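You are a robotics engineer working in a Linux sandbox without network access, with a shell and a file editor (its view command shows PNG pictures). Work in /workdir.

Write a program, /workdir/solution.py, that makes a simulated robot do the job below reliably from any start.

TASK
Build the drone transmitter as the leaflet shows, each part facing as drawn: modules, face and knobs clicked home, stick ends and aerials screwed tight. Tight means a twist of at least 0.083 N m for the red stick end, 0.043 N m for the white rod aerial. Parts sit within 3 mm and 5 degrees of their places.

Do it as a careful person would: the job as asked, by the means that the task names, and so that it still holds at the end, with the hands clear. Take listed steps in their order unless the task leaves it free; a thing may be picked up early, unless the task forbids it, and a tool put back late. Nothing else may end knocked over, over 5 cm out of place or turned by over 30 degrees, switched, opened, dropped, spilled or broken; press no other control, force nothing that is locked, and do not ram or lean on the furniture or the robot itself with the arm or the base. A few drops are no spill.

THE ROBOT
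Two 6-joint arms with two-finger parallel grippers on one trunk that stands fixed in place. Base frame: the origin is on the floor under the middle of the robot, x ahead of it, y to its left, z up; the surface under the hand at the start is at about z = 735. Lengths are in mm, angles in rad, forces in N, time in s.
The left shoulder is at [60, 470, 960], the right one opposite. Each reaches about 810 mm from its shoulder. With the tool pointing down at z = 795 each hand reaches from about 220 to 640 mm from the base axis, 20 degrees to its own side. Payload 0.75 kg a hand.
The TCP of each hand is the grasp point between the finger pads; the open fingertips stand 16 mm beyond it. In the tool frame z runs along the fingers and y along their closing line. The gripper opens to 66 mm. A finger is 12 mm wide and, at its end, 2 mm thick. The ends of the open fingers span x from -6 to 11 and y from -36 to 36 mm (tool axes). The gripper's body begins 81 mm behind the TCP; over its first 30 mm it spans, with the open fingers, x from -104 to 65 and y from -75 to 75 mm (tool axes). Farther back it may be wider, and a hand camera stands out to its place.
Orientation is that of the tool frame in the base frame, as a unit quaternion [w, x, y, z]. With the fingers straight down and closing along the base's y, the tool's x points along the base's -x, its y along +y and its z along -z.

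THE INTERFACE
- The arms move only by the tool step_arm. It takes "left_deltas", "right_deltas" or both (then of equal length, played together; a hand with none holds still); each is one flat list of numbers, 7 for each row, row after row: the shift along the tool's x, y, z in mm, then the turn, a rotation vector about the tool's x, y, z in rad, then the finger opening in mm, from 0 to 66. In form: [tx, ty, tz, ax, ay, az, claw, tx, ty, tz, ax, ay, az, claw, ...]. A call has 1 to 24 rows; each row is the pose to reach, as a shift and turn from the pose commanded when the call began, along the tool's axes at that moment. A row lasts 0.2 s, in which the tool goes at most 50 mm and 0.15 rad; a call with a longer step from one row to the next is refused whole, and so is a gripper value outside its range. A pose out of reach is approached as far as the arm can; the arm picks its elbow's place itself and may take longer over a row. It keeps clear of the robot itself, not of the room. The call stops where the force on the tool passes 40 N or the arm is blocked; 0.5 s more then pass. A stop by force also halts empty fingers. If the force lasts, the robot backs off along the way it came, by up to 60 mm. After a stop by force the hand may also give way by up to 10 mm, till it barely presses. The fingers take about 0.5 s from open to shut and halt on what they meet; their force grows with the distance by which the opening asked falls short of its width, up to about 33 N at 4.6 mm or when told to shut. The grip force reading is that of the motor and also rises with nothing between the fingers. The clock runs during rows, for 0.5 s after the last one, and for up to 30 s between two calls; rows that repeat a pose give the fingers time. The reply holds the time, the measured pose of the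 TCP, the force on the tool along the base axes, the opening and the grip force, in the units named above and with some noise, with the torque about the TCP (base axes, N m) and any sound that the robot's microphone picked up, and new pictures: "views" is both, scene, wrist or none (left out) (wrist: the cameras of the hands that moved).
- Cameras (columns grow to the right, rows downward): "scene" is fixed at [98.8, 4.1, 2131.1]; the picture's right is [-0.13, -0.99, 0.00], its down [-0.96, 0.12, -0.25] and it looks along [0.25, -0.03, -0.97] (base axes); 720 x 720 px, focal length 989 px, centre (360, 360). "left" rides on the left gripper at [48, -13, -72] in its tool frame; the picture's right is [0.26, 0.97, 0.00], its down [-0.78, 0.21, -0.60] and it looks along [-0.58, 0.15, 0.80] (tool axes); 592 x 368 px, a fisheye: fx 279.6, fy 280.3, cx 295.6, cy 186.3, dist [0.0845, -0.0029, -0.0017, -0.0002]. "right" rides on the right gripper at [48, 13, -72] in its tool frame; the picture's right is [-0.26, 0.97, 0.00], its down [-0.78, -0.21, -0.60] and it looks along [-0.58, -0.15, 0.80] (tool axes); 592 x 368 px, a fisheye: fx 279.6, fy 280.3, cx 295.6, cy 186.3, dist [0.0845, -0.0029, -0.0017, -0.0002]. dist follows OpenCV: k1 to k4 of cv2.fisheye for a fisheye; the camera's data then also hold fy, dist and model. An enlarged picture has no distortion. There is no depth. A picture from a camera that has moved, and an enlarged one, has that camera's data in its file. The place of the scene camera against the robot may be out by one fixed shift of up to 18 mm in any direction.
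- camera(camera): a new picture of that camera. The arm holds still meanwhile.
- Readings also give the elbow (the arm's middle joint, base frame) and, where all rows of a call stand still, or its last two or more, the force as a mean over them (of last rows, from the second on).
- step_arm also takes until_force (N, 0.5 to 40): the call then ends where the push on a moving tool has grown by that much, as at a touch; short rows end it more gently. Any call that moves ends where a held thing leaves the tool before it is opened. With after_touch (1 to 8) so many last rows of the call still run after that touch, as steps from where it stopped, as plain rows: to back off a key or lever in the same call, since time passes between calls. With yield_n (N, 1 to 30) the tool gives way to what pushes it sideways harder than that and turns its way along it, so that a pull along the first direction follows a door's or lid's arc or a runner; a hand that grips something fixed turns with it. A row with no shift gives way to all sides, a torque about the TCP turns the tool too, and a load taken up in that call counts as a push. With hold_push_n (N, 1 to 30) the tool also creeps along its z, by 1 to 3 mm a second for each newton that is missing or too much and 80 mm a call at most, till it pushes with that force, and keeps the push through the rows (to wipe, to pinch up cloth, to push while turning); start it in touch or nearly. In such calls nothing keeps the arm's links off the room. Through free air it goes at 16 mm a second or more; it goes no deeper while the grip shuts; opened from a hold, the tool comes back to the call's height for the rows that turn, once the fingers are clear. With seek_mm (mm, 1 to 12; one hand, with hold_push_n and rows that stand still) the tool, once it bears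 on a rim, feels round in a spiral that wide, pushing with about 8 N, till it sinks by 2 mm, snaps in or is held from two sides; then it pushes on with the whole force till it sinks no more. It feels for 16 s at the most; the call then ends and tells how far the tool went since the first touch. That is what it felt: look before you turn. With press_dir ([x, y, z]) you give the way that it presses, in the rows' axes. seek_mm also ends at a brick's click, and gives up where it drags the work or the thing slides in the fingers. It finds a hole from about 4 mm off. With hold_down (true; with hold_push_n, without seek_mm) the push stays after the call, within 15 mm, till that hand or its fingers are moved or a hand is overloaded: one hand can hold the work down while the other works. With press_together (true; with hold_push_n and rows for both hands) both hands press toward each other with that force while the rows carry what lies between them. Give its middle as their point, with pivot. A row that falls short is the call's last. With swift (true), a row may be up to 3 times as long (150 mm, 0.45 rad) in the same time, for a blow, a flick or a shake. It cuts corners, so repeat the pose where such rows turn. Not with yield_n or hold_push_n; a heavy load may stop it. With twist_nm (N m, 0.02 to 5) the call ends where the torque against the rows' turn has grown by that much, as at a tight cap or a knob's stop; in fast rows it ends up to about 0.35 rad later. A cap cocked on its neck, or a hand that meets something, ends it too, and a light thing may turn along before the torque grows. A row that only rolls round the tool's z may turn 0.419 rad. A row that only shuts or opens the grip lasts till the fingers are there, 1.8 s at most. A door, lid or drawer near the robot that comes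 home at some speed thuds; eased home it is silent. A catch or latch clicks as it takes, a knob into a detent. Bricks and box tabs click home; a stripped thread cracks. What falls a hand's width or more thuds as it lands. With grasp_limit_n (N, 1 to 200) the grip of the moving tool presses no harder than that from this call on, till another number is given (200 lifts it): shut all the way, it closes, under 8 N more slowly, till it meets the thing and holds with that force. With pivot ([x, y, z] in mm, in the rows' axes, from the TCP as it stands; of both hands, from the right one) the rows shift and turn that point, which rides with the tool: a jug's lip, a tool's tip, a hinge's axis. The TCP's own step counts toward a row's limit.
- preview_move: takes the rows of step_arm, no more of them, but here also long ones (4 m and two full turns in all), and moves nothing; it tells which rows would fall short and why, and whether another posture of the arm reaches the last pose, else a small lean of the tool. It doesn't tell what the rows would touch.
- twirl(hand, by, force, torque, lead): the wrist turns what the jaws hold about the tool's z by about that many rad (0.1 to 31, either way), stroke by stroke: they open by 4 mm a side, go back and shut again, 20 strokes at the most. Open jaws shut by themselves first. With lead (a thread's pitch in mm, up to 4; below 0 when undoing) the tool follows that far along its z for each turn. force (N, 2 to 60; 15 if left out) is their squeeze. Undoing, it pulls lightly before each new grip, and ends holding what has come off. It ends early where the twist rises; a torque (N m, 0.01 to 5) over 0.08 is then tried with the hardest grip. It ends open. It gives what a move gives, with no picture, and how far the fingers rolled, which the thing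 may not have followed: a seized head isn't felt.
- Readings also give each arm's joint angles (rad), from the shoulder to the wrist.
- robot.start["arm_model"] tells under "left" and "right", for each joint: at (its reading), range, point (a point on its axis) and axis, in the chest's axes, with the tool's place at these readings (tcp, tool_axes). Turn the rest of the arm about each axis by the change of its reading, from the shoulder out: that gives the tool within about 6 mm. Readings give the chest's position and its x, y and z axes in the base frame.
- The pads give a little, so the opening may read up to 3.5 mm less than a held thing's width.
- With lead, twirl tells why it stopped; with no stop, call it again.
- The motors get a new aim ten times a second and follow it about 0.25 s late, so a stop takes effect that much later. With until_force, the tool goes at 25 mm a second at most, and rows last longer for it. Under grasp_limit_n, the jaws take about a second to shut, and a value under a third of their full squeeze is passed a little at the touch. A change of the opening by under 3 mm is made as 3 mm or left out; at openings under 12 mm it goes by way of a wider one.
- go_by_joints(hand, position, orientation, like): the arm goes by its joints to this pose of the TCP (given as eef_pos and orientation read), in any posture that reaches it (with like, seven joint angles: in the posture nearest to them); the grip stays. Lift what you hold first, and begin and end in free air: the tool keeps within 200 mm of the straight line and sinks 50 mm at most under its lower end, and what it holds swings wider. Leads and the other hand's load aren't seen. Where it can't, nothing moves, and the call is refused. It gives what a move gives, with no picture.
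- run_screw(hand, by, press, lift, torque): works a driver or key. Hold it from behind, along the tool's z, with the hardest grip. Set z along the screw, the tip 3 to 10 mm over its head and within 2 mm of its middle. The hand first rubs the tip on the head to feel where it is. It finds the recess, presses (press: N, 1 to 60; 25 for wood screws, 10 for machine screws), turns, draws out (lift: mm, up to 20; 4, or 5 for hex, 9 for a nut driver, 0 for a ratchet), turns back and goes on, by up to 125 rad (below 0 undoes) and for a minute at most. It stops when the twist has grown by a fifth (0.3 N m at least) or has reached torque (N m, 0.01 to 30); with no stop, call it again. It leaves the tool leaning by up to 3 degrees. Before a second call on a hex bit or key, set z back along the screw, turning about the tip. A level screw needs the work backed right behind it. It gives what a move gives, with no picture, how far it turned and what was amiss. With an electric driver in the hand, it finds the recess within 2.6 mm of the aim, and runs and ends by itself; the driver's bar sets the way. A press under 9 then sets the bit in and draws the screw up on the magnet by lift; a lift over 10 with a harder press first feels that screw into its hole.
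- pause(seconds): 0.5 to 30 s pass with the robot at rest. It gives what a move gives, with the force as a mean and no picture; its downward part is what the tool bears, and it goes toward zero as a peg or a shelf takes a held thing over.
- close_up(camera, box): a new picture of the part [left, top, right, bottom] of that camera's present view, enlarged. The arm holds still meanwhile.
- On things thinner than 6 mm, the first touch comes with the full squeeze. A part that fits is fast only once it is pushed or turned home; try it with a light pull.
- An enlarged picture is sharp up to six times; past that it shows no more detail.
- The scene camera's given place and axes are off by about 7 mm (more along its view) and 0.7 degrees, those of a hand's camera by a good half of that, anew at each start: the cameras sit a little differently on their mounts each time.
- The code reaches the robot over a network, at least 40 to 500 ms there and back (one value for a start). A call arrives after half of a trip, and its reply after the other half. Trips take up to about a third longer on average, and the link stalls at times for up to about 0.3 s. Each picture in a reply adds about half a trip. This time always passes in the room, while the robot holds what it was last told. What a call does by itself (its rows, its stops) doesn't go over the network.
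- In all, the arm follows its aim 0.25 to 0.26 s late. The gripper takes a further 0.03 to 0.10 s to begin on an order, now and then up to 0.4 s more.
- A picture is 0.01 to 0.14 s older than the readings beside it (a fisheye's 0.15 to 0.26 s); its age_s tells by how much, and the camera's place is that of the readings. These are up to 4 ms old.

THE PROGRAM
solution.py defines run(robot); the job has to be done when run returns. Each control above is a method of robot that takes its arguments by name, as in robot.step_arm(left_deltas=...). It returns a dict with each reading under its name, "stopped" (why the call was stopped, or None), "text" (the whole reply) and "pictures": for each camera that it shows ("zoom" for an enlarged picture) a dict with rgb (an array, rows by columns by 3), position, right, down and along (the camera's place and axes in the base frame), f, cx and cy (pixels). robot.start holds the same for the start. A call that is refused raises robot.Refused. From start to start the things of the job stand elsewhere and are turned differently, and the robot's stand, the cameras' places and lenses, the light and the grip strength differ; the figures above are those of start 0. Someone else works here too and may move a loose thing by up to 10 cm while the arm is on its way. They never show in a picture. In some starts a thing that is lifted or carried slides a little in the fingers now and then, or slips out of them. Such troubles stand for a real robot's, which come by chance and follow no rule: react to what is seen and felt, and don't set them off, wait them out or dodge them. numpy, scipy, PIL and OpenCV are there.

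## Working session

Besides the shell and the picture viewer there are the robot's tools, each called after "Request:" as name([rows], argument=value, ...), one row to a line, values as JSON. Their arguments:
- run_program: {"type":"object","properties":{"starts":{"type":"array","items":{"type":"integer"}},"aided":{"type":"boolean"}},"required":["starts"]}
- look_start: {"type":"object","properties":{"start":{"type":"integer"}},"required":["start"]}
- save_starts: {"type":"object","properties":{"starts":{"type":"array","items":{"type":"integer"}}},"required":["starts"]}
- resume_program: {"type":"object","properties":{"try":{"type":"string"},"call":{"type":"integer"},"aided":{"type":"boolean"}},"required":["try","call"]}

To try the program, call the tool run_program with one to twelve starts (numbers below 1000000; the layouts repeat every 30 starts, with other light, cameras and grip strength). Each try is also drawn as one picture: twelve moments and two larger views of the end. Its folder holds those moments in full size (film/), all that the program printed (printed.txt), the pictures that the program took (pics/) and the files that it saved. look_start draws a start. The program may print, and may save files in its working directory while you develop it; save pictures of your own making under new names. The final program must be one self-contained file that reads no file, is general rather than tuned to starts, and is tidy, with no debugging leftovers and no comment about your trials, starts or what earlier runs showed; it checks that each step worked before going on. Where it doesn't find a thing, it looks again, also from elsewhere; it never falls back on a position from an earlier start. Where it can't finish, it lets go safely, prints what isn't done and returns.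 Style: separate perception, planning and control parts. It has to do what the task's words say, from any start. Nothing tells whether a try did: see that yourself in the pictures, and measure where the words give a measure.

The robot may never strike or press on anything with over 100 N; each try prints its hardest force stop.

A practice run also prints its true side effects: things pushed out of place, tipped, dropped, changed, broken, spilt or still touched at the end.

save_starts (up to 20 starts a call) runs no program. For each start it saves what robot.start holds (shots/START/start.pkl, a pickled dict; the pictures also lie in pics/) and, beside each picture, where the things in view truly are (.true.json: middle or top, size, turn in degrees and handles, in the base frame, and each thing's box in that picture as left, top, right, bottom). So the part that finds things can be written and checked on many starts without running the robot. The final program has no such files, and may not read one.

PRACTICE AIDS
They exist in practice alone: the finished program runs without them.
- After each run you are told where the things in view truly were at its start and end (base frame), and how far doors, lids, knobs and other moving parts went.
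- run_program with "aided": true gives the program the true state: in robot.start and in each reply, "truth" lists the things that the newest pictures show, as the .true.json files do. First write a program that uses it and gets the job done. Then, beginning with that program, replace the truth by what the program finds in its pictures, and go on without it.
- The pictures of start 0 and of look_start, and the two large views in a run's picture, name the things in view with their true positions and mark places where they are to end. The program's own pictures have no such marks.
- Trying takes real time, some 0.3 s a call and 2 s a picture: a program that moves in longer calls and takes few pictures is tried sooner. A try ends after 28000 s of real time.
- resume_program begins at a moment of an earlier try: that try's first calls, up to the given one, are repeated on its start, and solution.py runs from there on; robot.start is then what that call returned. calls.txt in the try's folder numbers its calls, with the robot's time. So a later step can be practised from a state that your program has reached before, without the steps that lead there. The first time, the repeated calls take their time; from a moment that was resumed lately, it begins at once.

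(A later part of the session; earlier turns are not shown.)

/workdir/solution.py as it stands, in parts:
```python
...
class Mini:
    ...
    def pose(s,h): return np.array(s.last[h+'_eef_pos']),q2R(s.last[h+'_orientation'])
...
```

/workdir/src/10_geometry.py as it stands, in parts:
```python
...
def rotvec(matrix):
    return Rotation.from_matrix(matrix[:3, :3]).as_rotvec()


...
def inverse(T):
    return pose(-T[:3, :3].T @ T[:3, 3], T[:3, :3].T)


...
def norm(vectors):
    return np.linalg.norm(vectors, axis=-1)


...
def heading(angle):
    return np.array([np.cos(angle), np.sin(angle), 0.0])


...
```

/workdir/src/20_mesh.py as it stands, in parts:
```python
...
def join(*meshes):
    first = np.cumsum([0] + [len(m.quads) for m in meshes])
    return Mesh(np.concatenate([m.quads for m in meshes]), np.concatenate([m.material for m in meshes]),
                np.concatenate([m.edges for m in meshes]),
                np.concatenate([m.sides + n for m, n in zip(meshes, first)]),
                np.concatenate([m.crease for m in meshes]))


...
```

View /tmp/m.png

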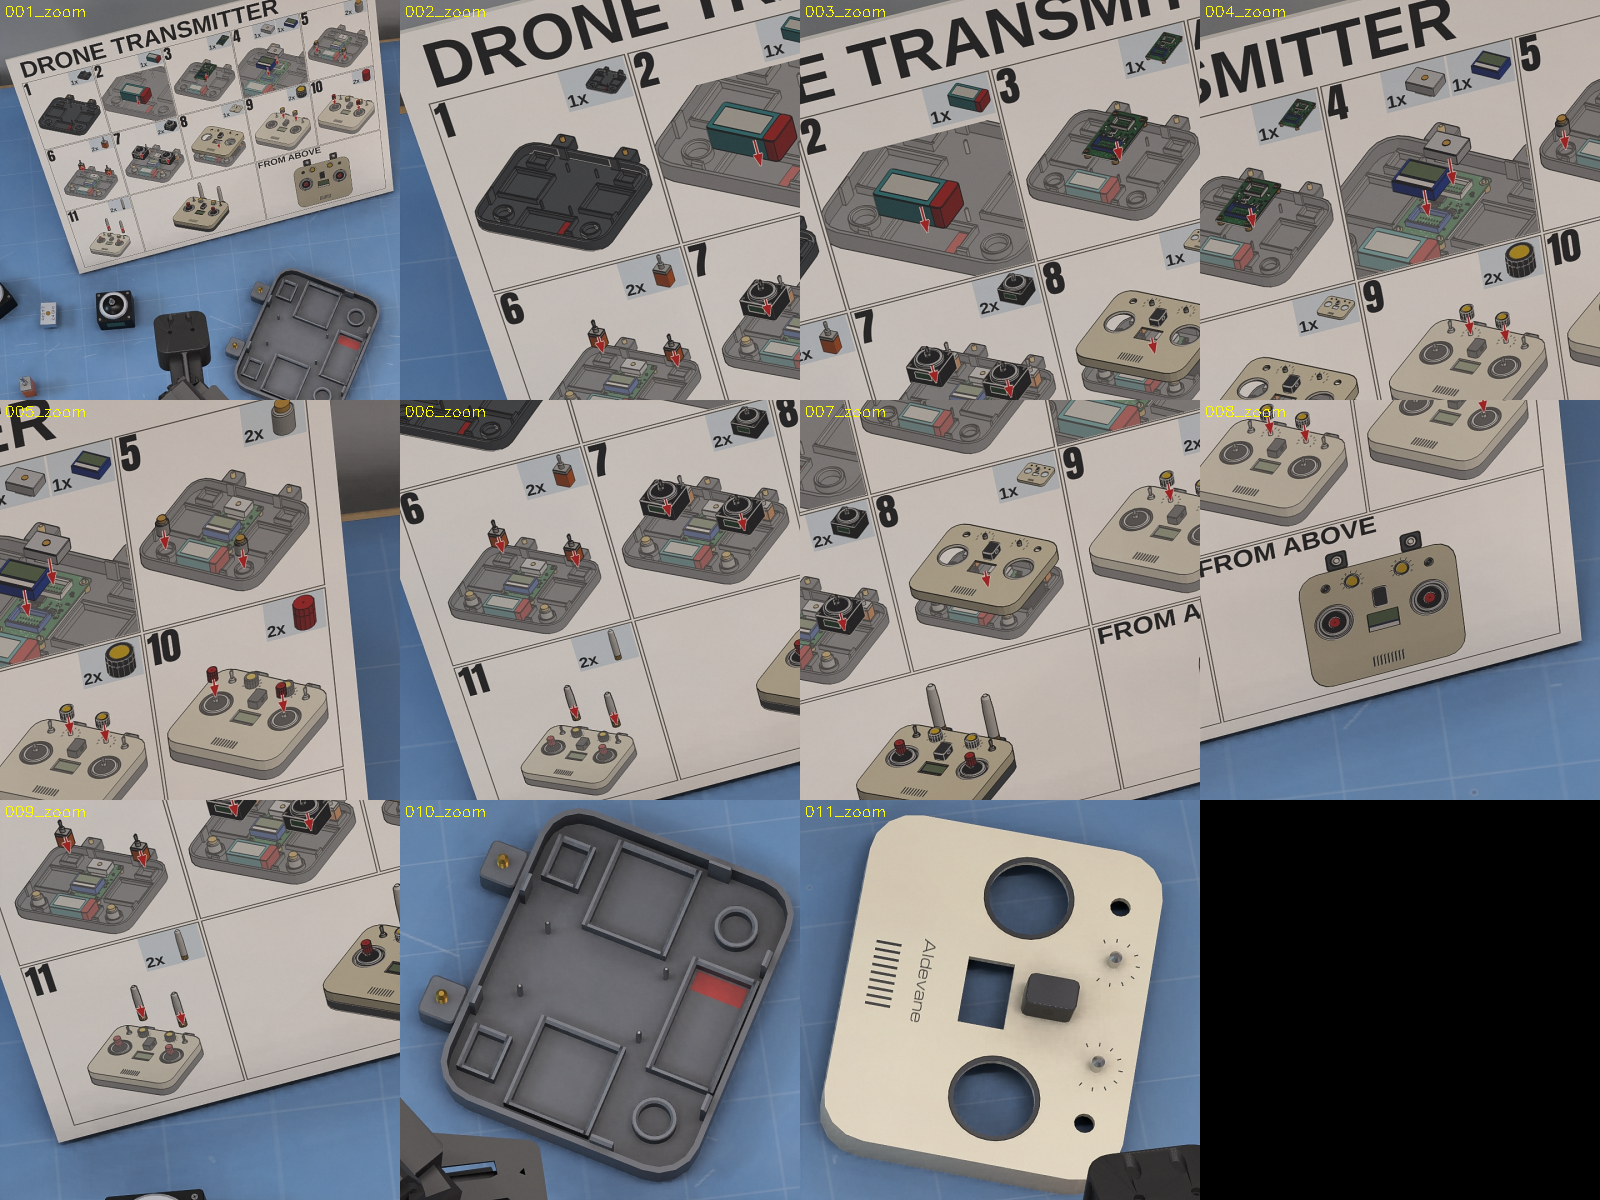

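```bash
cd /workdir; rm dev/G_*.pkl.bak 2>/dev/null; cat > src/15_kinematics.py <<'E'


# =============================================================================
# Kinematics
# =============================================================================

MOVING_JOINTS = [0, 1, 3, 4, 5, 6]


def about(axis, angles):
    """Rotations about one axis (1 for y, 2 for z) by an array of angles."""
    angles = np.asarray(angles, float)
    R = np.zeros(angles.shape + (3, 3))
    i, j = (axis + 1) % 3, (axis + 2) % 3
    R[..., axis, axis] = 1
    R[..., i, i] = R[..., j, j] = np.cos(angles)
    R[..., j, i], R[..., i, j] = np.sin(angles), -np.sin(angles)
    return R


class Chain:
    """Waist, shoulder, elbow and a wrist of three joints, with the measures of the arm's model."""

    def __init__(self, model, chest):
        points = np.array(model["point"]) + chest
        self.shoulder = points[1]
        upper = points[3] - points[1]
        self.upper, self.fore = norm(upper), norm(points[5] - points[3])
        self.hand = norm(np.array(model["tcp"]) + chest - points[5])
        self.crook = np.arctan2(upper @ heading(model["at"][0]), upper[2]) - model["at"][1]
        self.low, self.high = np.array(model["range"])[MOVING_JOINTS].T

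    def links(self, q):
        """The tool's pose, and a point on each joint's axis with its direction."""
        waist = about(2, q[0])
        forearm = waist @ about(1, q[1] + q[2])
        rolled = forearm @ about(2, q[3])
        tool = rolled @ about(1, q[4]) @ about(2, q[5])
        elbow = self.shoulder + self.upper * (waist @ about(1, q[1] + self.crook))[:, 2]
        wrist = elbow + self.fore * forearm[:, 2]
        points = np.array([self.shoulder, self.shoulder, elbow, wrist, wrist, wrist])
        axes = np.array([EZ, waist[:, 1], waist[:, 1], forearm[:, 2], rolled[:, 1], tool[:, 2]])
        return pose(wrist + self.hand * tool[:, 2], tool), points, axes

    def forward(self, q):
        return self.links(q)[0]

    def jacobian(self, q):
        T, points, axes = self.links(q)
        return np.r_[np.cross(axes, T[:3, 3] - points).T, axes.T]

    def joints(self, T):
        """Elbow-up joint angles for poses (..., 4, 4); a pose out of reach gets the stretched arm."""
        reach = T[..., :3, 3] - self.hand * T[..., :3, 2] - self.shoulder
        waist = np.arctan2(reach[..., 1], reach[..., 0])
        span = norm(reach)
        bend = np.arccos(np.clip((span ** 2 - self.upper ** 2 - self.fore ** 2) / (2 * self.upper * self.fore), -1, 1))
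        lift = np.arctan2(self.fore * np.sin(bend), self.upper + self.fore * np.cos(bend))
        shoulder = np.arccos(reach[..., 2] / span) - lift - self.crook
        elbow = bend + self.crook
        M = np.swapaxes(about(2, waist) @ about(1, shoulder + elbow), -1, -2) @ T[..., :3, :3]
        return np.stack([waist, shoulder, elbow, np.arctan2(M[..., 1, 2], M[..., 0, 2]),
                         np.arccos(np.clip(M[..., 2, 2], -1, 1)), np.arctan2(M[..., 2, 1], -M[..., 2, 0])], -1)
E
cat > dev/build.py <<'E'
import sys,glob
# usage: build.py [experiment.py] [maxprefix]
files=sorted(glob.glob('/workdir/src/*.py'))
if len(sys.argv)>2: files=[f for f in files if f.split('/')[-1][:2]<=sys.argv[2]]
s=''.join(open(f).read() for f in files)
if len(sys.argv)>1: s+='\n\n'+open(sys.argv[1]).read()
open('/workdir/solution.py','w').write(s); print(len(s.splitlines()),'lines')
E
cat > dev/lib.py <<'E'
import os,glob,pickle,json,time,sys
os.environ['OPENBLAS_NUM_THREADS']='1'
for _f in sorted(glob.glob('/workdir/src/*.py')): exec(compile(open(_f).read(),_f,'exec'))
np.set_printoptions(precision=2,suppress=True,linewidth=200)
sys.path.insert(0,'/workdir/dev'); from mont import mont
def load(p): return pickle.load(open(p,'rb'))
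def start_of(s): return load(f'/workdir/shots/{s}/start.pkl')
E
cat > dev/exp_ctl.py <<'E'
import pickle
def run(robot):
    st=robot.start; h='right'; ch=Chain(st['arm_model'][h],np.array(st['chest position'])); log=[]
    def rd(r): return np.array(r[h+'_joint angles'])[MOVING_JOINTS]
    S={'q':rd(st)}
    def send(qs,tag,**kw):
        C=ch.forward(S['q']); rows=[]
        for q in qs:
            D=inverse(C)@ch.forward(q); rows+=[*D[:3,3],*rotvec(D),66]
        r=robot.step_arm(right_deltas=[float(x) for x in rows],**kw); S['q']=np.array(qs[-1])
        log.append(dict(tag=tag,cmd=S['q'].copy(),r={k:v for k,v in r.items() if k!='pictures'})); return r
    def go(q,tag,n=12): return send([S['q']+(q-S['q'])*i/n for i in range(1,n+1)],tag)
    def down(x,y,z,yaw): return pose((x,y,z),rot(EZ*yaw)@np.diag([-1.,1,-1]))
    q0=ch.joints(down(400,-120,900,0.5))
    for k in range(2):
        for T in (down(400,-120,900,0.5),down(500,-400,900,-0.8),down(300,-200,1000,0.8),down(560,-250,900,1.5),down(330,-420,920,0.)):
            go(ch.joints(T),'big',20); send([S['q']]*3,'rest')
    go(q0,'big',20)
    for j in range(6):
        step=np.eye(6)[j]*(0.003 if j<3 else 0.006)
        for s in [1]*10+[-1]*14+[1]*4: send([S['q']+s*step],'j%d'%j)
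    rng=np.random.default_rng(0); db=np.array([.003,.01,.006,.01,.01,.01])
    for k in range(16):
        q=q0+rng.normal(size=6)*0.004
        amp=np.linspace(2,0.6,8) if k<8 else np.linspace(3,0.5,8)
        send([q+db*a*(-1)**i for i,a in enumerate(amp) for _ in range(2)]+[q],'dither')
    T=ch.forward(q0)
    r=robot.go_by_joints(hand=h,position=[400.,-120.,920.],orientation=[0,0,1.,0]); S['q']=ch.joints(down(400,-120,920,0))
    log.append(dict(tag='gbj',cmd=S['q'].copy(),r={k:v for k,v in r.items() if k!='pictures'}))
    go(q0,'big',8)
    pickle.dump(log,open('log.pkl','wb'))
E
python3 dev/build.py dev/exp_ctl.py; python3 - <<'E'
exec(open('/workdir/dev/lib.py').read())
for s in (0,7):
  st=start_of(s)
  for h in ('left','right'):
    ch=Chain(st['arm_model'][h],np.array(st['chest position'])); q=np.array(st[h+'_joint angles'])[MOVING_JOINTS]
    print(ch.shoulder,ch.upper,ch.fore,ch.hand,ch.crook,ch.forward(q)[:3,3],st[h+'_eef_pos'],ch.joints(ch.forward(q))-q, st[h+'_joint angles'],st[h+'_orientation'])
E
```

```text
500 lines
[ 59.8 470.  960. ] 305.8390753321099 299.9769657823747 199.72047967096395 -0.8805657227760092 [ 174.13  632.62 1098.66] [349.7, 56.8, 1029.2] [ 0.  0. -0.  0.  0.  0.] [0.958, 0.567, 0.0, 0.845, 0.0, 1.745, 0.956] [-0.004, 0.001, 1.0, 0.006]
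[  59.8 -470.   960. ] 305.81564708170174 300.05962740762044 199.71394543196018 0.1959517254606832 [ 358.99 -296.35  991.21] [358.9, -296.4, 991.5] [ 0. -0. -0. -0.  0.  0.] [0.527, -0.01, 0.0, 1.815, -0.002, 1.349, 0.524] [-0.004, -0.001, 1.0, -0.003]
[ 60.  470.  960.1] 305.8158596279795 299.98086605648706 199.8159403050717 -0.023660140803339447 [ 367.44  654.71 1011.5 ] [422.5, 252.8, 990.1] [ 0.  0. -0. -0.  0.  0.] [0.541, 0.239, 0.0, 1.491, 0.0, 1.426, 0.538] [-0.005, 0.001, 1.0, 0.004]
[  60.  -470.   960.1] 305.8405466905917 299.98629968716904 199.8130125892705 0.19605262292507492 [ 331.29 -125.31 1036.75] [331.4, -125.1, 1036.7] [-0. -0.  0. -0.  0.  0.] [0.904, 0.283, 0.0, 1.271, 0.0, 1.599, 0.902] [-0.004, -0.001, 1.0, -0.004]
```

Request:
run_program(starts=[0,5])

```text
start 0: the program crashed; ended at 235 s after 198 calls; force stops 0; side effects: none; picture: runs/007_start0/film.png
truly, at the start (base frame, mm): grey transmitter base middle [562.0, -70.0, 749.0], turned -30.0 degrees; green transmitter board middle [471.0, 98.0, 743.0], turned -75.0 degrees; teal transmitter battery middle [395.0, -94.0, 747.0], turned 27.0 degrees; control stick unit middle [667.0, 308.0, 762.0], turned 34.0 degrees; orange toggle switch unit middle [545.0, 272.0, 761.0], turned -176.0 degrees; silver vibration motor middle [381.0, 133.0, 748.0], turned -171.0 degrees; control stick unit middle [631.0, 155.0, 762.0], turned -92.0 degrees; orange toggle switch unit middle [395.0, 46.0, 761.0], turned -90.0 degrees; silver vibration motor middle [325.0, -137.0, 748.0], turned -176.0 degrees; blue display module middle [386.0, 292.0, 744.0], turned 163.0 degrees; silver radio module middle [637.0, 239.0, 744.0], turned -5.0 degrees; cream transmitter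 face middle [690.0, -339.0, 751.0], turned 161.0 degrees; red stick end middle [371.0, -212.0, 741.0], turned 86.0 degrees; yellow-topped knob middle [488.0, -314.0, 742.0], turned -69.0 degrees; white rod aerial middle [366.0, -319.0, 793.0], turned -120.0 degrees; red stick end middle [388.0, -38.0, 741.0], turned -87.0 degrees
truly, at the end (base frame, mm): grey transmitter base middle [562.0, -70.0, 749.0], turned -30.0 degrees; green transmitter board middle [471.0, 98.0, 743.0], turned -75.0 degrees; teal transmitter battery middle [395.0, -94.0, 747.0], turned 27.0 degrees; control stick unit middle [667.0, 308.0, 762.0], turned 34.0 degrees; orange toggle switch unit middle [545.0, 272.0, 761.0], turned -176.0 degrees; silver vibration motor middle [381.0, 133.0, 748.0], turned -171.0 degrees; control stick unit middle [631.0, 155.0, 762.0], turned -92.0 degrees; orange toggle switch unit middle [395.0, 46.0, 761.0], turned -90.0 degrees; silver vibration motor middle [325.0, -137.0, 748.0], turned -176.0 degrees; blue display module middle [386.0, 292.0, 744.0], turned 163.0 degrees; silver radio module middle [637.0, 239.0, 744.0], turned -5.0 degrees; cream transmitter face middle [690.0, -339.0, 751.0], turned 161.0 degrees; red stick end middle [371.0, -212.0, 741.0], turned 86.0 degrees; yellow-topped knob middle [488.0, -314.0, 742.0], turned -69.0 degrees; white rod aerial middle [366.0, -319.0, 793.0], turned -120.0 degrees; red stick end middle [388.0, -38.0, 741.0], turned -87.0 degrees
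Traceback (most recent call last):
  File "solution.py", line 495, in run
    send([q+db*a*(-1)**i for i,a in enumerate(amp) for _ in range(2)]+[q],'dither')
    ~~~~^^^^^^^^^^^^^^^^^^^^^^^^^^^^^^^^^^^^^^^^^^^^^^^^^^^^^^^^^^^^^^^^^^^^^^^^^^^
  File "solution.py", line 479, in send
    r=robot.step_arm(right_deltas=[float(x) for x in rows],**kw); S['q']=np.array(qs[-1])
Refused: row 3 steps farther than a row can; nothing moved

start 5: the program crashed; ended at 260 s after 198 calls; force stops 0; side effects: none; picture: runs/007_start5/film.png
truly, at the start (base frame, mm): grey transmitter base middle [475.0, -131.0, 749.0], turned -178.0 degrees; green transmitter board middle [551.0, 59.0, 743.0], turned 9.0 degrees; teal transmitter battery middle [623.0, -123.0, 747.0], turned 41.0 degrees; control stick unit middle [482.0, 336.0, 762.0], turned 135.0 degrees; orange toggle switch unit middle [616.0, 121.0, 761.0], turned 87.0 degrees; silver vibration motor middle [491.0, 9.0, 748.0], turned -70.0 degrees; control stick unit middle [456.0, 80.0, 762.0], turned -17.0 degrees; orange toggle switch unit middle [304.0, 234.0, 761.0], turned -142.0 degrees; silver vibration motor middle [460.0, 234.0, 748.0], turned -118.0 degrees; blue display module middle [367.0, 73.0, 744.0], turned 48.0 degrees; silver radio module middle [397.0, -260.0, 744.0], turned 147.0 degrees; cream transmitter face middle [542.0, -358.0, 751.0], turned 37.0 degrees; red stick end middle [285.0, 46.0, 741.0], turned -93.0 degrees; yellow-topped knob middle [326.0, -122.0, 742.0], turned -97.0 degrees; white rod aerial middle [378.0, -366.0, 793.0], turned -95.0 degrees; red stick end middle [534.0, -17.0, 741.0], turned 113.0 degrees
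truly, at the end (base frame, mm): grey transmitter base middle [475.0, -131.0, 749.0], turned -178.0 degrees; green transmitter board middle [551.0, 59.0, 743.0], turned 9.0 degrees; teal transmitter battery middle [623.0, -123.0, 747.0], turned 41.0 degrees; control stick unit middle [482.0, 336.0, 762.0], turned 135.0 degrees; orange toggle switch unit middle [616.0, 121.0, 761.0], turned 87.0 degrees; silver vibration motor middle [491.0, 9.0, 748.0], turned -70.0 degrees; control stick unit middle [456.0, 80.0, 762.0], turned -17.0 degrees; orange toggle switch unit middle [304.0, 234.0, 761.0], turned -142.0 degrees; silver vibration motor middle [460.0, 234.0, 748.0], turned -118.0 degrees; blue display module middle [367.0, 73.0, 744.0], turned 48.0 degrees; silver radio module middle [397.0, -260.0, 744.0], turned 147.0 degrees; cream transmitter face middle [542.0, -358.0, 751.0], turned 37.0 degrees; red stick end middle [285.0, 46.0, 741.0], turned -93.0 degrees; yellow-topped knob middle [326.0, -122.0, 742.0], turned -97.0 degrees; white rod aerial middle [378.0, -366.0, 793.0], turned -95.0 degrees; red stick end middle [534.0, -17.0, 741.0], turned 113.0 degrees
Traceback (most recent call last):
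  File "solution.py", line 495, in run
    send([q+db*a*(-1)**i for i,a in enumerate(amp) for _ in range(2)]+[q],'dither')
    ~~~~^^^^^^^^^^^^^^^^^^^^^^^^^^^^^^^^^^^^^^^^^^^^^^^^^^^^^^^^^^^^^^^^^^^^^^^^^^^
  File "solution.py", line 479, in send
    r=robot.step_arm(right_deltas=[float(x) for x in rows],**kw); S['q']=np.array(qs[-1])
Refused: row 3 steps farther than a row can; nothing moved
```

```bash
cd /workdir; python3 - <<'E'
exec(open('/workdir/dev/lib.py').read())
print(start_of(0)['arm_model']['left'])
E
sed -i 's/q+db\*a\*(-1)\*\*i for/q+db*[1,1,-1,1,1,1]*a*(-1)**i for/' dev/exp_ctl.py; python3 dev/build.py dev/exp_ctl.py
```

```text
{'at': [0.95906, 0.56636, 0.0, 0.84404, 0.00052, 1.7455, 0.95696], 'range': [[-3.05433, 3.05433], [-1.81514, 1.22173], [0.0, 0.0], [0.03491, 3.10669], [-3.05433, 3.05433], [-1.8326, 2.19911], [-3.05433, 3.05433]], 'point': [[60.0, 470.0, -48.1], [60.0, 470.0, 0.0], [60.0, 470.0, 0.0], [181.3, 297.1, 221.2], [294.7, 135.5, 253.1], [351.4, 54.7, 269.1], [350.5, 55.9, 164.4]], 'axis': [[0.0, 0.0, -1.0], [0.8186, 0.5743, 0.0], [0.0, 0.0, 0.0], [0.8186, 0.5743, 0.0], [-0.567, 0.8081, -0.1596], [0.8187, 0.5743, -0.0005], [0.0087, -0.0116, 0.9999]], 'slides': [False, False, False, False, False, False, False], 'tcp': [349.7, 57.0, 69.4], 'tool_axes': [[-1.0, 0.0012, 0.0079], [0.0013, 0.9999, 0.0116], [-0.0079, 0.0116, -0.9999]]}
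500 lines
```

Request:
run_program(starts=[0])

```text
start 0: the program ran to its end; ended at 271 s after 207 calls; force stops 0; side effects: none; picture: runs/008_start0/film.png
truly, at the start (base frame, mm): grey transmitter base middle [562.0, -70.0, 749.0], turned -30.0 degrees; green transmitter board middle [471.0, 98.0, 743.0], turned -75.0 degrees; teal transmitter battery middle [395.0, -94.0, 747.0], turned 27.0 degrees; control stick unit middle [667.0, 308.0, 762.0], turned 34.0 degrees; orange toggle switch unit middle [545.0, 272.0, 761.0], turned -176.0 degrees; silver vibration motor middle [381.0, 133.0, 748.0], turned -171.0 degrees; control stick unit middle [631.0, 155.0, 762.0], turned -92.0 degrees; orange toggle switch unit middle [395.0, 46.0, 761.0], turned -90.0 degrees; silver vibration motor middle [325.0, -137.0, 748.0], turned -176.0 degrees; blue display module middle [386.0, 292.0, 744.0], turned 163.0 degrees; silver radio module middle [637.0, 239.0, 744.0], turned -5.0 degrees; cream transmitter face middle [690.0, -339.0, 751.0], turned 161.0 degrees; red stick end middle [371.0, -212.0, 741.0], turned 86.0 degrees; yellow-topped knob middle [488.0, -314.0, 742.0], turned -69.0 degrees; white rod aerial middle [366.0, -319.0, 793.0], turned -120.0 degrees; red stick end middle [388.0, -38.0, 741.0], turned -87.0 degrees
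truly, at the end (base frame, mm): grey transmitter base middle [562.0, -70.0, 749.0], turned -30.0 degrees; green transmitter board middle [471.0, 98.0, 743.0], turned -75.0 degrees; teal transmitter battery middle [395.0, -94.0, 747.0], turned 27.0 degrees; control stick unit middle [667.0, 308.0, 762.0], turned 34.0 degrees; orange toggle switch unit middle [545.0, 272.0, 761.0], turned -176.0 degrees; silver vibration motor middle [381.0, 133.0, 748.0], turned -171.0 degrees; control stick unit middle [631.0, 155.0, 762.0], turned -92.0 degrees; orange toggle switch unit middle [395.0, 46.0, 761.0], turned -90.0 degrees; silver vibration motor middle [325.0, -137.0, 748.0], turned -176.0 degrees; blue display module middle [386.0, 292.0, 744.0], turned 163.0 degrees; silver radio module middle [637.0, 239.0, 744.0], turned -5.0 degrees; cream transmitter face middle [690.0, -339.0, 751.0], turned 161.0 degrees; red stick end middle [371.0, -212.0, 741.0], turned 86.0 degrees; yellow-topped knob middle [488.0, -314.0, 742.0], turned -69.0 degrees; white rod aerial middle [366.0, -319.0, 793.0], turned -120.0 degrees; red stick end middle [388.0, -38.0, 741.0], turned -87.0 degrees
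```

```bash
cd /workdir; python3 - <<'E'
exec(open('/workdir/dev/lib.py').read())
np.set_printoptions(precision=0,suppress=True,linewidth=200)
st=start_of(0); ch=Chain(st['arm_model']['right'],np.array(st['chest position']))
L=load('runs/008_start0/log.pkl'); prev=None; seq={}
for e in L:
    r=e['r']; q=np.array(r['right_joint angles'])[MOVING_JOINTS]; tau=ch.jacobian(q).T@np.r_[np.array(r['right_contact_force'])/1000,r['right_torque']]
    if e['tag'][0]=='j':
        j=int(e['tag'][1]); seq.setdefault(j,[]).append(((e['cmd']-q)[j]*1000,(q-prev)[j]*1000,tau[j]*100))
    else: print(e['tag'],(e['cmd']-q)*1000,'dq',(q-prev)*1000 if prev is not None else '','tau',tau*100)
    prev=q
for j,s in seq.items(): print(j); print(np.array(s).T.round().astype(int))
print(L[-2]['r']['text'])
E
```

```text
big [  1.  12. -14.   5.  -3.  -9.] dq  tau [-80.  93. 301. -27. 202.  -0.]
rest [  1.  10. -12.   5.  -1.  -9.] dq [ 0.  2. -2.  0. -2.  0.] tau [ 17.  97. 310.  11. 208.   2.]
big [  1. -29.  10. -10.  -4.  12.] dq [-642.  -98.  204.   15.  -87.  637.] tau [   0.  -29. -281.   -2. -178.   -3.]
rest [  1. -27.   8. -10.  -4.  12.] dq [ 0. -2.  2.  0.  0.  0.] tau [  28.   10. -224.    1. -155.   -8.]
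big [  1. -20.   9.   3.   0.  -3.] dq [ 686. -370.  164.  -13.  194. -899.] tau [  24.  -59. -277.    6. -164.   -1.]
rest [  1. -19.   7.   3.   0.  -3.] dq [ 0. -1.  2.  0.  0.  0.] tau [  -1.    3. -252.   -6. -183.    1.]
big [-5. -7. 14.  0. -9. -6.] dq [ -424.   717.  -805.     3.    78. -1127.] tau [-21. 162. 377.  -2. 277.   3.]
rest [-5. -9. 15.  0. -9. -4.] dq [ 0.  2. -1.  0.  0. -2.] tau [  7. 117. 342.   4. 268.  -2.]
big [ -0. -15.   8.  -7.  -5.  12.] dq [-236. -903. 1296.    7. -384. 1253.] tau [  27.  -30. -234.   19. -125.    0.]
rest [ -0. -12.   4.  -7.  -2.   7.] dq [ 0. -3.  4.  0. -3.  5.] tau [   3.  -19. -234.    2. -124.   -1.]
big [  4.  10. -17.   3.   8.   2.] dq [ 613.  658. -861.  -10.  193.  122.] tau [  2.  99. 280.  -4. 165.  -1.]
rest [  4.  10. -16.   3.   8.   2.] dq [ 0.  0. -1.  0.  0.  0.] tau [  6.  91. 313.   2. 192.  -1.]
big [ -3. -33.  13.  -7.  -6.   7.] dq [-635.  -94.  197.   10.  -76.  653.] tau [  -5.  -35. -282.    8. -188.    3.]
rest [ -1. -31.  13.  -7.  -6.   5.] dq [-2. -2.  0.  0.  0.  2.] tau [   6.  -16. -255.   12. -176.    2.]
big [ -1. -24.   9.   5.   4. -10.] dq [ 686. -370.  169.  -12.  188. -899.] tau [ -19.  -47. -247.   -6. -158.    2.]
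rest [ -1. -22.   9.   5.   4.  -8.] dq [ 0. -2.  0.  0.  0. -2.] tau [ -46.   -0. -230.  -17. -172.    6.]
big [-1.  7. -9.  0.  0. -2.] dq [ -430.   700.  -780.     5.    73. -1136.] tau [-14. 171. 361.  -1. 254.   3.]
rest [-1.  4. -4.  2.  0.  0.] dq [ 0.  3. -5. -2.  0. -2.] tau [ 44. 196. 370.  23. 249.   6.]
big [ -0. -15.  11.  -7.  -7.   8.] dq [-232. -890. 1274.    9. -373. 1261.] tau [  15.  -52. -273.    6. -131.   -3.]
rest [ -0. -14.   8.  -7.  -7.   7.] dq [ 0. -1.  3.  0.  0.  1.] tau [  -9.  -27. -245.  -13. -126.   -3.]
big [ 2.  1.  2.  5. -6. -4.] dq [ 615.  665. -876.  -12.  202.  128.] tau [ 16. 101. 315.   4. 195.  -4.]
dither [ -1. -14.  -3.   7.  -5.  -4.] dq [ 2.  4. 10. -2. -2.  7.] tau [-39. 156. 175. -20.  56.   0.]
dither [ -0. -12.   6.   7.  -1.  -0.] dq [  4.   3. -14.  -5.  -4.  -5.] tau [  60.  -97. -249.   17. -139.   -0.]
dither [ -2. -17.  -0.   7.   2.   1.] dq [-13.   0.   4.   2.  -3.  -3.] tau [  5.  44. -10.  -6. -35.  -2.]
dither [ -2. -14.   3.   2.  -2.   1.] dq [11.  2.  1. 13.  3.  3.] tau [35. 94. 61.  7.  4.  0.]
dither [ -2. -18.   6.  10.  -3.  -7.] dq [  2.   0.  -5. -17.   2.   7.] tau [-18. -13. -41. -12. -26.   0.]
dither [ -2. -17.   3.   2.  -4.   3.] dq [-7. -2.  5. 14.  4. -9.] tau [ 11.  30.  -3.   2. -12.  -1.]
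dither [ -2. -15.   3.   8.  -3.  -5.] dq [ 1. -2.  4. -2. -7. 13.] tau [34. 39. 31.  7.  1. -3.]
dither [ -0. -15.   6.   4.  -2.   2.] dq [ 6.  4. -5. -3. 10. -6.] tau [-40. -16. -91. -23. -52.  -4.]
dither [  1. -13.   5.   5.   1.   5.] dq [ 1.  0.  1. -5. -9. -8.] tau [  5.  27. -63.  -4. -66.  -7.]
dither [ -2. -11.  -1.  10.  -3.  -3.] dq [-10.  -5.   6.   3.  -1.   3.] tau [-50.  67.  94. -23.  35.  -1.]
dither [ -1. -14.  11.  10.  -7.  -1.] dq [ 3. -4. -6. -5. 10.  0.] tau [ -9. -18. -34. -11. -20.  -2.]
dither [ -2. -16.   2.   8.  -3.   0.] dq [ 9. 12.  4. -5. -5.  2.] tau [  4.   5. -59.   5. -51.   1.]
dither [  1. -12.   4.   5.   1.   3.] dq [ -5. -12.   3.   7.  -7.  -2.] tau [ -25.  -37. -122.   -4.  -65.    1.]
dither [  1. -19.   5.   6.  -6.   0.] dq [-4. 18. -8.  1.  9. -5.] tau [  7.  50.   5.  -5. -28.  -7.]
dither [ -2. -11.   4.   5.  -4.  -1.] dq [ -3. -14.   3.   9.  -4.  12.] tau [  5.   2. -94.   0. -66.   0.]
dither [ -3. -17.   3.   4.   0.   2.] dq [ 5. 10. -3. -7.  0. -5.] tau [   2.  -66. -242.   -2. -149.    3.]
gbj [ -1. -43. -15.   2.   3.   6.] dq [  0.   0. -16.   5.  52. 492.] tau [ 13. 246. 188.  -6.  23.  -5.]
big [  1. -21.   2.   0.  -5.  -4.] dq [  -2.   -2.   19.    2.  -48. -490.] tau [ 21. -51. -91.  -3. -56.  -2.]
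0
[[  4   3   4   4   5   3   2   4   3   3   0  -2  -3  -2  -2  -1  -3  -2  -5  -5  -4  -2  -1  -4  -1   2   5   4]
 [  1   4   2   3   2   5   4   1   4   3   0  -1  -2  -4  -3  -4  -1  -4   0  -3  -4  -5  -4   0   0   0   0   4]
 [  6 -18 -48   6  -2 -20  12 -11 -11 -21   9  36  17  31  59 -39   4   0 -17  -4 -38  21  -4 -10  71  -7 -45  -1]]
1
[[  -1    2    5    8    4    7    8    8   11    3    0   -3   -6   -9  -12  -15  -18  -21  -24  -27  -30  -31  -34  -30  -27  -24  -21  -18]
 [   0    0    0    0    7    0    2    3    0   11    0    0    0    0    0    0    0    0    0    0    0   -2    0   -7    0    0    0    0]
 [ -49   -5  -65 -133  -18  -24  -58  -90 -183   46   69   27   97  -60   17   63  102   28   19   65   67   51   86   -4   62    0   85  -30]]
2
[[   7    8   11   12   12   15    7    8   10   13   10    7    4    1   -2   -5   -1    3    1   -2    1   -1   -2   -5    0    3    4    5]
 [   0    2    0    2    3    0   11    2    1    0    0    0    0    0    0    0   -7   -7   -1    0   -6   -1   -2    0   -2    0    2    2]
 [-123 -147 -145 -229  -97 -100 -255 -229 -221 -113    3  -91   38  231   10   75  260  255  -17  180  245   13  138  239   99 -225 -282 -141]]
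3
[[  6   9   6  12   9  12   7   6   7   8   3  -3   2   5   0   3  -1   3  -1   3  -1   2   5  -1   5   5  11   9]
 [  7   3   9   0   9   3  11   7   5   5  -1   0 -11  -9  -1  -9  -2 -10  -2 -10  -2  -9  -9   0   0   6   0   8]
 [ -8 -14  12 -12  -1   0   5  -5   2   4  -1  23  17   8  24  10   8   3   9   0   9 -16  -6 -14  -3   3 -22 -16]]
4
[[  -2    2   -1    2    1    3   -6    0   -1    0   -5  -11  -10   -7   -3   -9  -13   -1   -4  -10   -7   -6  -12   -2    0    1   -7   -1]
 [   7    2    9    3    7    4   15    0    7    5   -1    0   -7   -9  -10    0   -2  -18   -3    0   -9   -7    0  -16    4    5   14    0]
 [  39   26   12   16   52  -35   99  -46   12    6  -19  121   48   11  -49   12   69 -127   36   38  -10  -35  103 -101  -55  -31  102  -16]]
5
[[  1   0   0   1   7   4   7  -1   5   2  -4  -1  -7  -6  -9  -4  -3  -9  -5  -7  -4  -5 -11  -7   3  -2   4   2]
 [  7   7   6   5   0   9   3  14   0   9   0  -9   0  -7  -3 -11  -7   0 -10  -4  -9  -5   0 -10  -4  11   0   8]
 [  1   3   1  -5   0  -2  -4  -2  -4  -2  -1   2  -3   3   1   2   1   0  -1  -2   2   2   2   3  -2  -3  -4  -1]]
time_s: 268.6
left_eef_pos: [349.7, 56.6, 1029.6]
left_orientation: [-0.004, 0.001, 1.0, 0.006]
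left_contact_force: [0.1, 1.0, 0.2]
left_torque: [-0.03, -0.01, -0.01]
left_finger_gap: 66.1
left_grasp_force: 0.0
left_joint angles: [0.96, 0.569, 0.0, 0.838, 0.0, 1.749, 0.958]
left_elbow: [181.9, 296.0, 1181.0]
right_eef_pos: [396.0, -124.3, 895.2]
right_orientation: [-0.018, -0.003, 1.0, -0.02]
right_contact_force: [-1.6, -1.4, -5.1]
right_torque: [0.04, -0.15, 0.05]
right_finger_gap: 66.1
right_grasp_force: 0.1
right_joint angles: [0.801, 0.548, 0.0, 1.33, -0.002, 1.319, 0.794]
right_elbow: [203.9, -321.1, 1185.0]
chest position: [-0.2, -0.0, 960.0]
chest axes: [[1.0, 0.0, 0.0], [0.0, 1.0, 0.0], [0.0, 0.0, 1.0]]
```

```bash
cd /workdir; python3 - <<'E'
exec(open('/workdir/dev/lib.py').read())
np.set_printoptions(precision=1,suppress=True,linewidth=200)
st=start_of(0); ch=Chain(st['arm_model']['right'],np.array(st['chest position']))
L=load('runs/008_start0/log.pkl'); 
a=ch.joints(pose((400,-120,900),np.diag([-1.,1,-1])))[0]; R=rot(EZ*a)
for t in ('j0','j1','j2','j4'):
    P=np.array([(np.array(e['r']['right_eef_pos'])-[400,-120,900])@R for e in L if e['tag']==t]); print(t); print(P.T)
    F=np.array([np.array(e['r']['right_contact_force'])@R for e in L if e['tag']==t]); print(F.T)
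print([e['r']['right_joint angles'][0] for e in L if e['tag'] in('j0','j1')])
print(np.diff([e['r']['time_s'] for e in L if e['tag'] in('j0',)]))
E
```

```text
j0
[[-0.5 -0.3 -0.1 -0.1  0.2  0.3  1.2  0.8  0.7  0.5  0.6  0.7  0.8  1.   1.   1.  -0.   0.2  1.6  1.6  1.5  1.3  1.3  1.2  1.1  1.1  0.9  0.8]
 [-0.8  0.5  2.1  3.3  4.7  6.7  8.3  9.4 11.1 12.1 12.2 12.1 11.1  9.2  7.5  6.   4.9  3.8  2.7  0.9 -0.9 -3.1 -4.5 -4.7 -4.7 -4.7 -4.4 -2.4]
 [ 1.   1.2  0.9  1.1  1.3  1.4  1.   1.   1.2  0.9  0.9  0.9  1.1  1.1  1.   0.9  0.9  0.9  0.9  0.7  0.7  0.8  0.5  0.4  0.2  0.1  0.  -0.1]]
[[-10.7  -7.6  -8.4  -7.4  -9.7  -6.4   2.8  -6.5  -7.8  -3.   -4.2  -3.9  -7.4  -0.2   0.4  -0.8  -9.   -5.6   3.3  -0.3  -1.4   2.3   3.3   3.4   3.    1.3   0.6  -0.6]
 [  0.1  -0.5  -1.1  -0.   -0.2  -0.5   0.4  -0.3  -0.3  -0.4   0.1   0.7   0.2   0.6   1.2  -0.8   0.1   0.   -0.4   0.   -0.7   0.5  -0.1  -0.2   1.4  -0.2  -0.9   0. ]
 [ -0.8  -0.1  -0.4  -1.   -1.1  -0.2   1.7  -1.   -1.1   0.    0.2   0.1   0.4   0.7   2.4   0.7  -1.3  -1.6   2.1   1.9   0.3   1.8   1.6   1.7   1.4   1.4   2.    0.3]]
j1
[[  0.6   0.5   0.8   1.4   0.3  -0.    0.6  -0.6  -0.2  -1.2  -2.1  -1.1  -1.6  -1.1  -0.9  -1.3  -1.6  -1.6  -0.5  -0.6  -0.9  -0.6  -1.1  -0.5  -0.5  -0.4  -0.1  -0.4]
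 [ -1.9  -2.   -0.9  -0.9  -0.8  -1.   -0.7  -0.8  -0.8  -1.   -0.7  -1.1  -1.1  -1.1  -1.   -1.1  -1.1  -1.   -0.8  -0.8  -0.7  -0.5  -0.4  -0.5  -0.5  -0.4  -0.4  -0.4]
 [ -0.2  -0.3  -0.2  -0.6  -3.8  -4.6  -5.6  -7.1  -7.6 -12.3 -12.1 -12.5 -12.4 -12.4 -12.4 -12.3 -12.2 -11.8 -11.6 -11.4 -11.2 -11.1 -10.9  -8.   -7.8  -7.6  -7.9  -7.7]]
[[-3.1 -3.9 -0.8  2.8 -5.  -3.5 -2.3  0.1  2.1 -6.6 -7.8 -0.1 -5.9  4.3 -2.9 -2.5 -2.3  3.3  1.9  1.9  5.2  4.4  3.7  9.6  3.5  5.3  0.6  5.9]
 [-0.7 -0.9  0.4 -0.1 -0.1 -0.   1.   0.6  0.8  0.4  0.7  0.3  0.1  0.3 -0.2 -0.   0.5  0.3 -0.2 -0.1 -1.2 -0.1 -0.6 -0.1 -0.4 -0.1 -0.4  0.2]
 [ 1.1  0.5  1.8  2.7  0.7  1.1  1.3  2.1  3.8 -0.3 -0.6 -0.6 -1.5  0.9 -0.3 -1.3 -1.9 -0.8 -0.7 -2.  -2.2 -2.  -2.4 -1.  -1.9 -0.5 -2.1  0.1]]
j2
[[ -0.4  -0.6  -1.   -1.4  -3.1  -3.2  -5.1  -5.   -5.7  -6.5  -6.7  -6.9  -6.8  -7.2  -6.3  -6.2  -4.6  -3.8  -1.9  -1.7  -1.1   0.3   0.6   0.8   1.1   1.7   1.5   1. ]
 [ -0.4  -0.4  -1.   -1.   -0.8  -0.7  -0.6  -0.6  -1.2  -0.9  -1.   -1.   -1.   -1.   -1.   -0.8  -0.9  -0.7  -0.8  -0.8  -0.6  -0.6  -0.7  -0.6  -0.7  -0.4  -0.4  -0.7]
 [ -7.7  -7.7  -7.8  -8.1  -9.   -9.  -11.7 -12.  -12.4 -12.5 -12.5 -12.5 -12.4 -12.2 -12.1 -11.8  -9.9  -8.3  -7.9  -7.7  -6.5  -5.3  -5.1  -4.6  -4.3  -4.3  -4.7  -5. ]]
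[[ 4.4  5.8  4.6  8.1  2.7  4.   8.3  7.4  7.4  3.5 -0.1  3.5 -0.4 -5.7  0.4 -1.4 -6.6 -6.3  1.1 -3.9 -5.8  1.3 -3.5 -5.2 -1.7  6.9  8.9  4.9]
 [ 0.2  0.8  0.4 -0.2 -0.6  0.2 -0.2  0.  -0.9 -0.5  0.2 -0.1 -0.3  0.2  0.1 -0.8  0.   0.6  0.5  0.3 -0.1 -0.4  0.6  0.  -0.8  0.7 -0.6  0.1]
 [-0.2 -0.3 -0.3  0.   0.  -0.6  0.9  0.9  0.2 -0.2 -0.6  0.2 -1.1 -2.8 -0.3 -0.7 -3.  -3.1 -0.2 -2.7 -3.2 -1.4 -1.4 -3.6 -1.8  1.5  1.4 -0.6]]
j4
[[ -1.6  -1.9  -3.5  -4.   -5.2  -6.1  -8.8  -8.9 -10.4 -11.3 -11.1 -10.8  -9.2  -7.2  -5.6  -5.5  -5.   -1.4  -1.4  -1.1   0.6   1.9   2.    5.3   4.7   3.6   0.6   0.7]
 [ -0.9  -0.8  -0.7  -0.9  -0.7  -0.6  -0.5  -0.6  -0.2  -0.7  -0.8  -0.8  -0.9  -0.   -0.6  -0.6  -0.6  -1.1  -1.   -1.   -0.3  -0.8  -0.8  -0.7  -0.3  -0.3  -0.1  -0. ]
 [ -4.6  -4.4  -4.4  -4.1  -3.8  -4.   -3.7  -3.6  -3.5  -3.4  -3.3  -3.2  -3.5  -3.3  -3.4  -3.5  -3.4  -3.3  -3.6  -3.6  -3.6  -3.7  -3.7  -3.4  -3.7  -3.6  -3.6  -3.5]]
[[-2.8 -2.3 -1.3 -1.6 -3.5  1.1 -6.   2.3 -1.4 -1.3  1.8 -6.1 -1.6  0.1  3.4 -0.2 -3.4  7.1 -2.3 -1.1  1.1  2.5 -5.2  5.8  2.   0.7 -5.7  0.6]
 [ 0.5  0.   0.2 -0.2  1.   0.5  0.2  0.7 -0.4  0.6  0.2  0.4  0.   0.4 -0.9  0.2 -0.2 -0.  -0.5 -0.1 -0.  -0.2  0.  -0.1 -0.  -0.4 -0.3 -0.3]
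 [-1.4 -0.8 -1.  -1.5 -0.4  0.1 -2.  -0.7 -0.8 -0.9  0.1 -1.   0.3  0.2  1.7  0.5 -0.6  1.7 -0.6  0.2  0.1  0.8 -1.7  1.4 -0.2 -1.  -0.8 -0.2]]
[0.799, 0.803, 0.805, 0.808, 0.81, 0.815, 0.819, 0.82, 0.824, 0.827, 0.827, 0.826, 0.824, 0.82, 0.817, 0.813, 0.812, 0.808, 0.808, 0.805, 0.801, 0.796, 0.792, 0.792, 0.792, 0.792, 0.792, 0.796, 0.796, 0.798, 0.799, 0.799, 0.799, 0.799, 0.799, 0.799, 0.799, 0.799, 0.799, 0.799, 0.799, 0.799, 0.799, 0.799, 0.799, 0.799, 0.799, 0.799, 0.799, 0.799, 0.801, 0.801, 0.801, 0.801, 0.801, 0.801]
[0.8 0.8 0.8 0.9 0.8 0.8 0.8 0.8 0.9 0.8 0.8 0.8 0.9 0.8 0.8 0.9 0.8 0.8 0.8 0.8 0.8 0.9 0.8 0.8 0.8 0.9 0.8]
```

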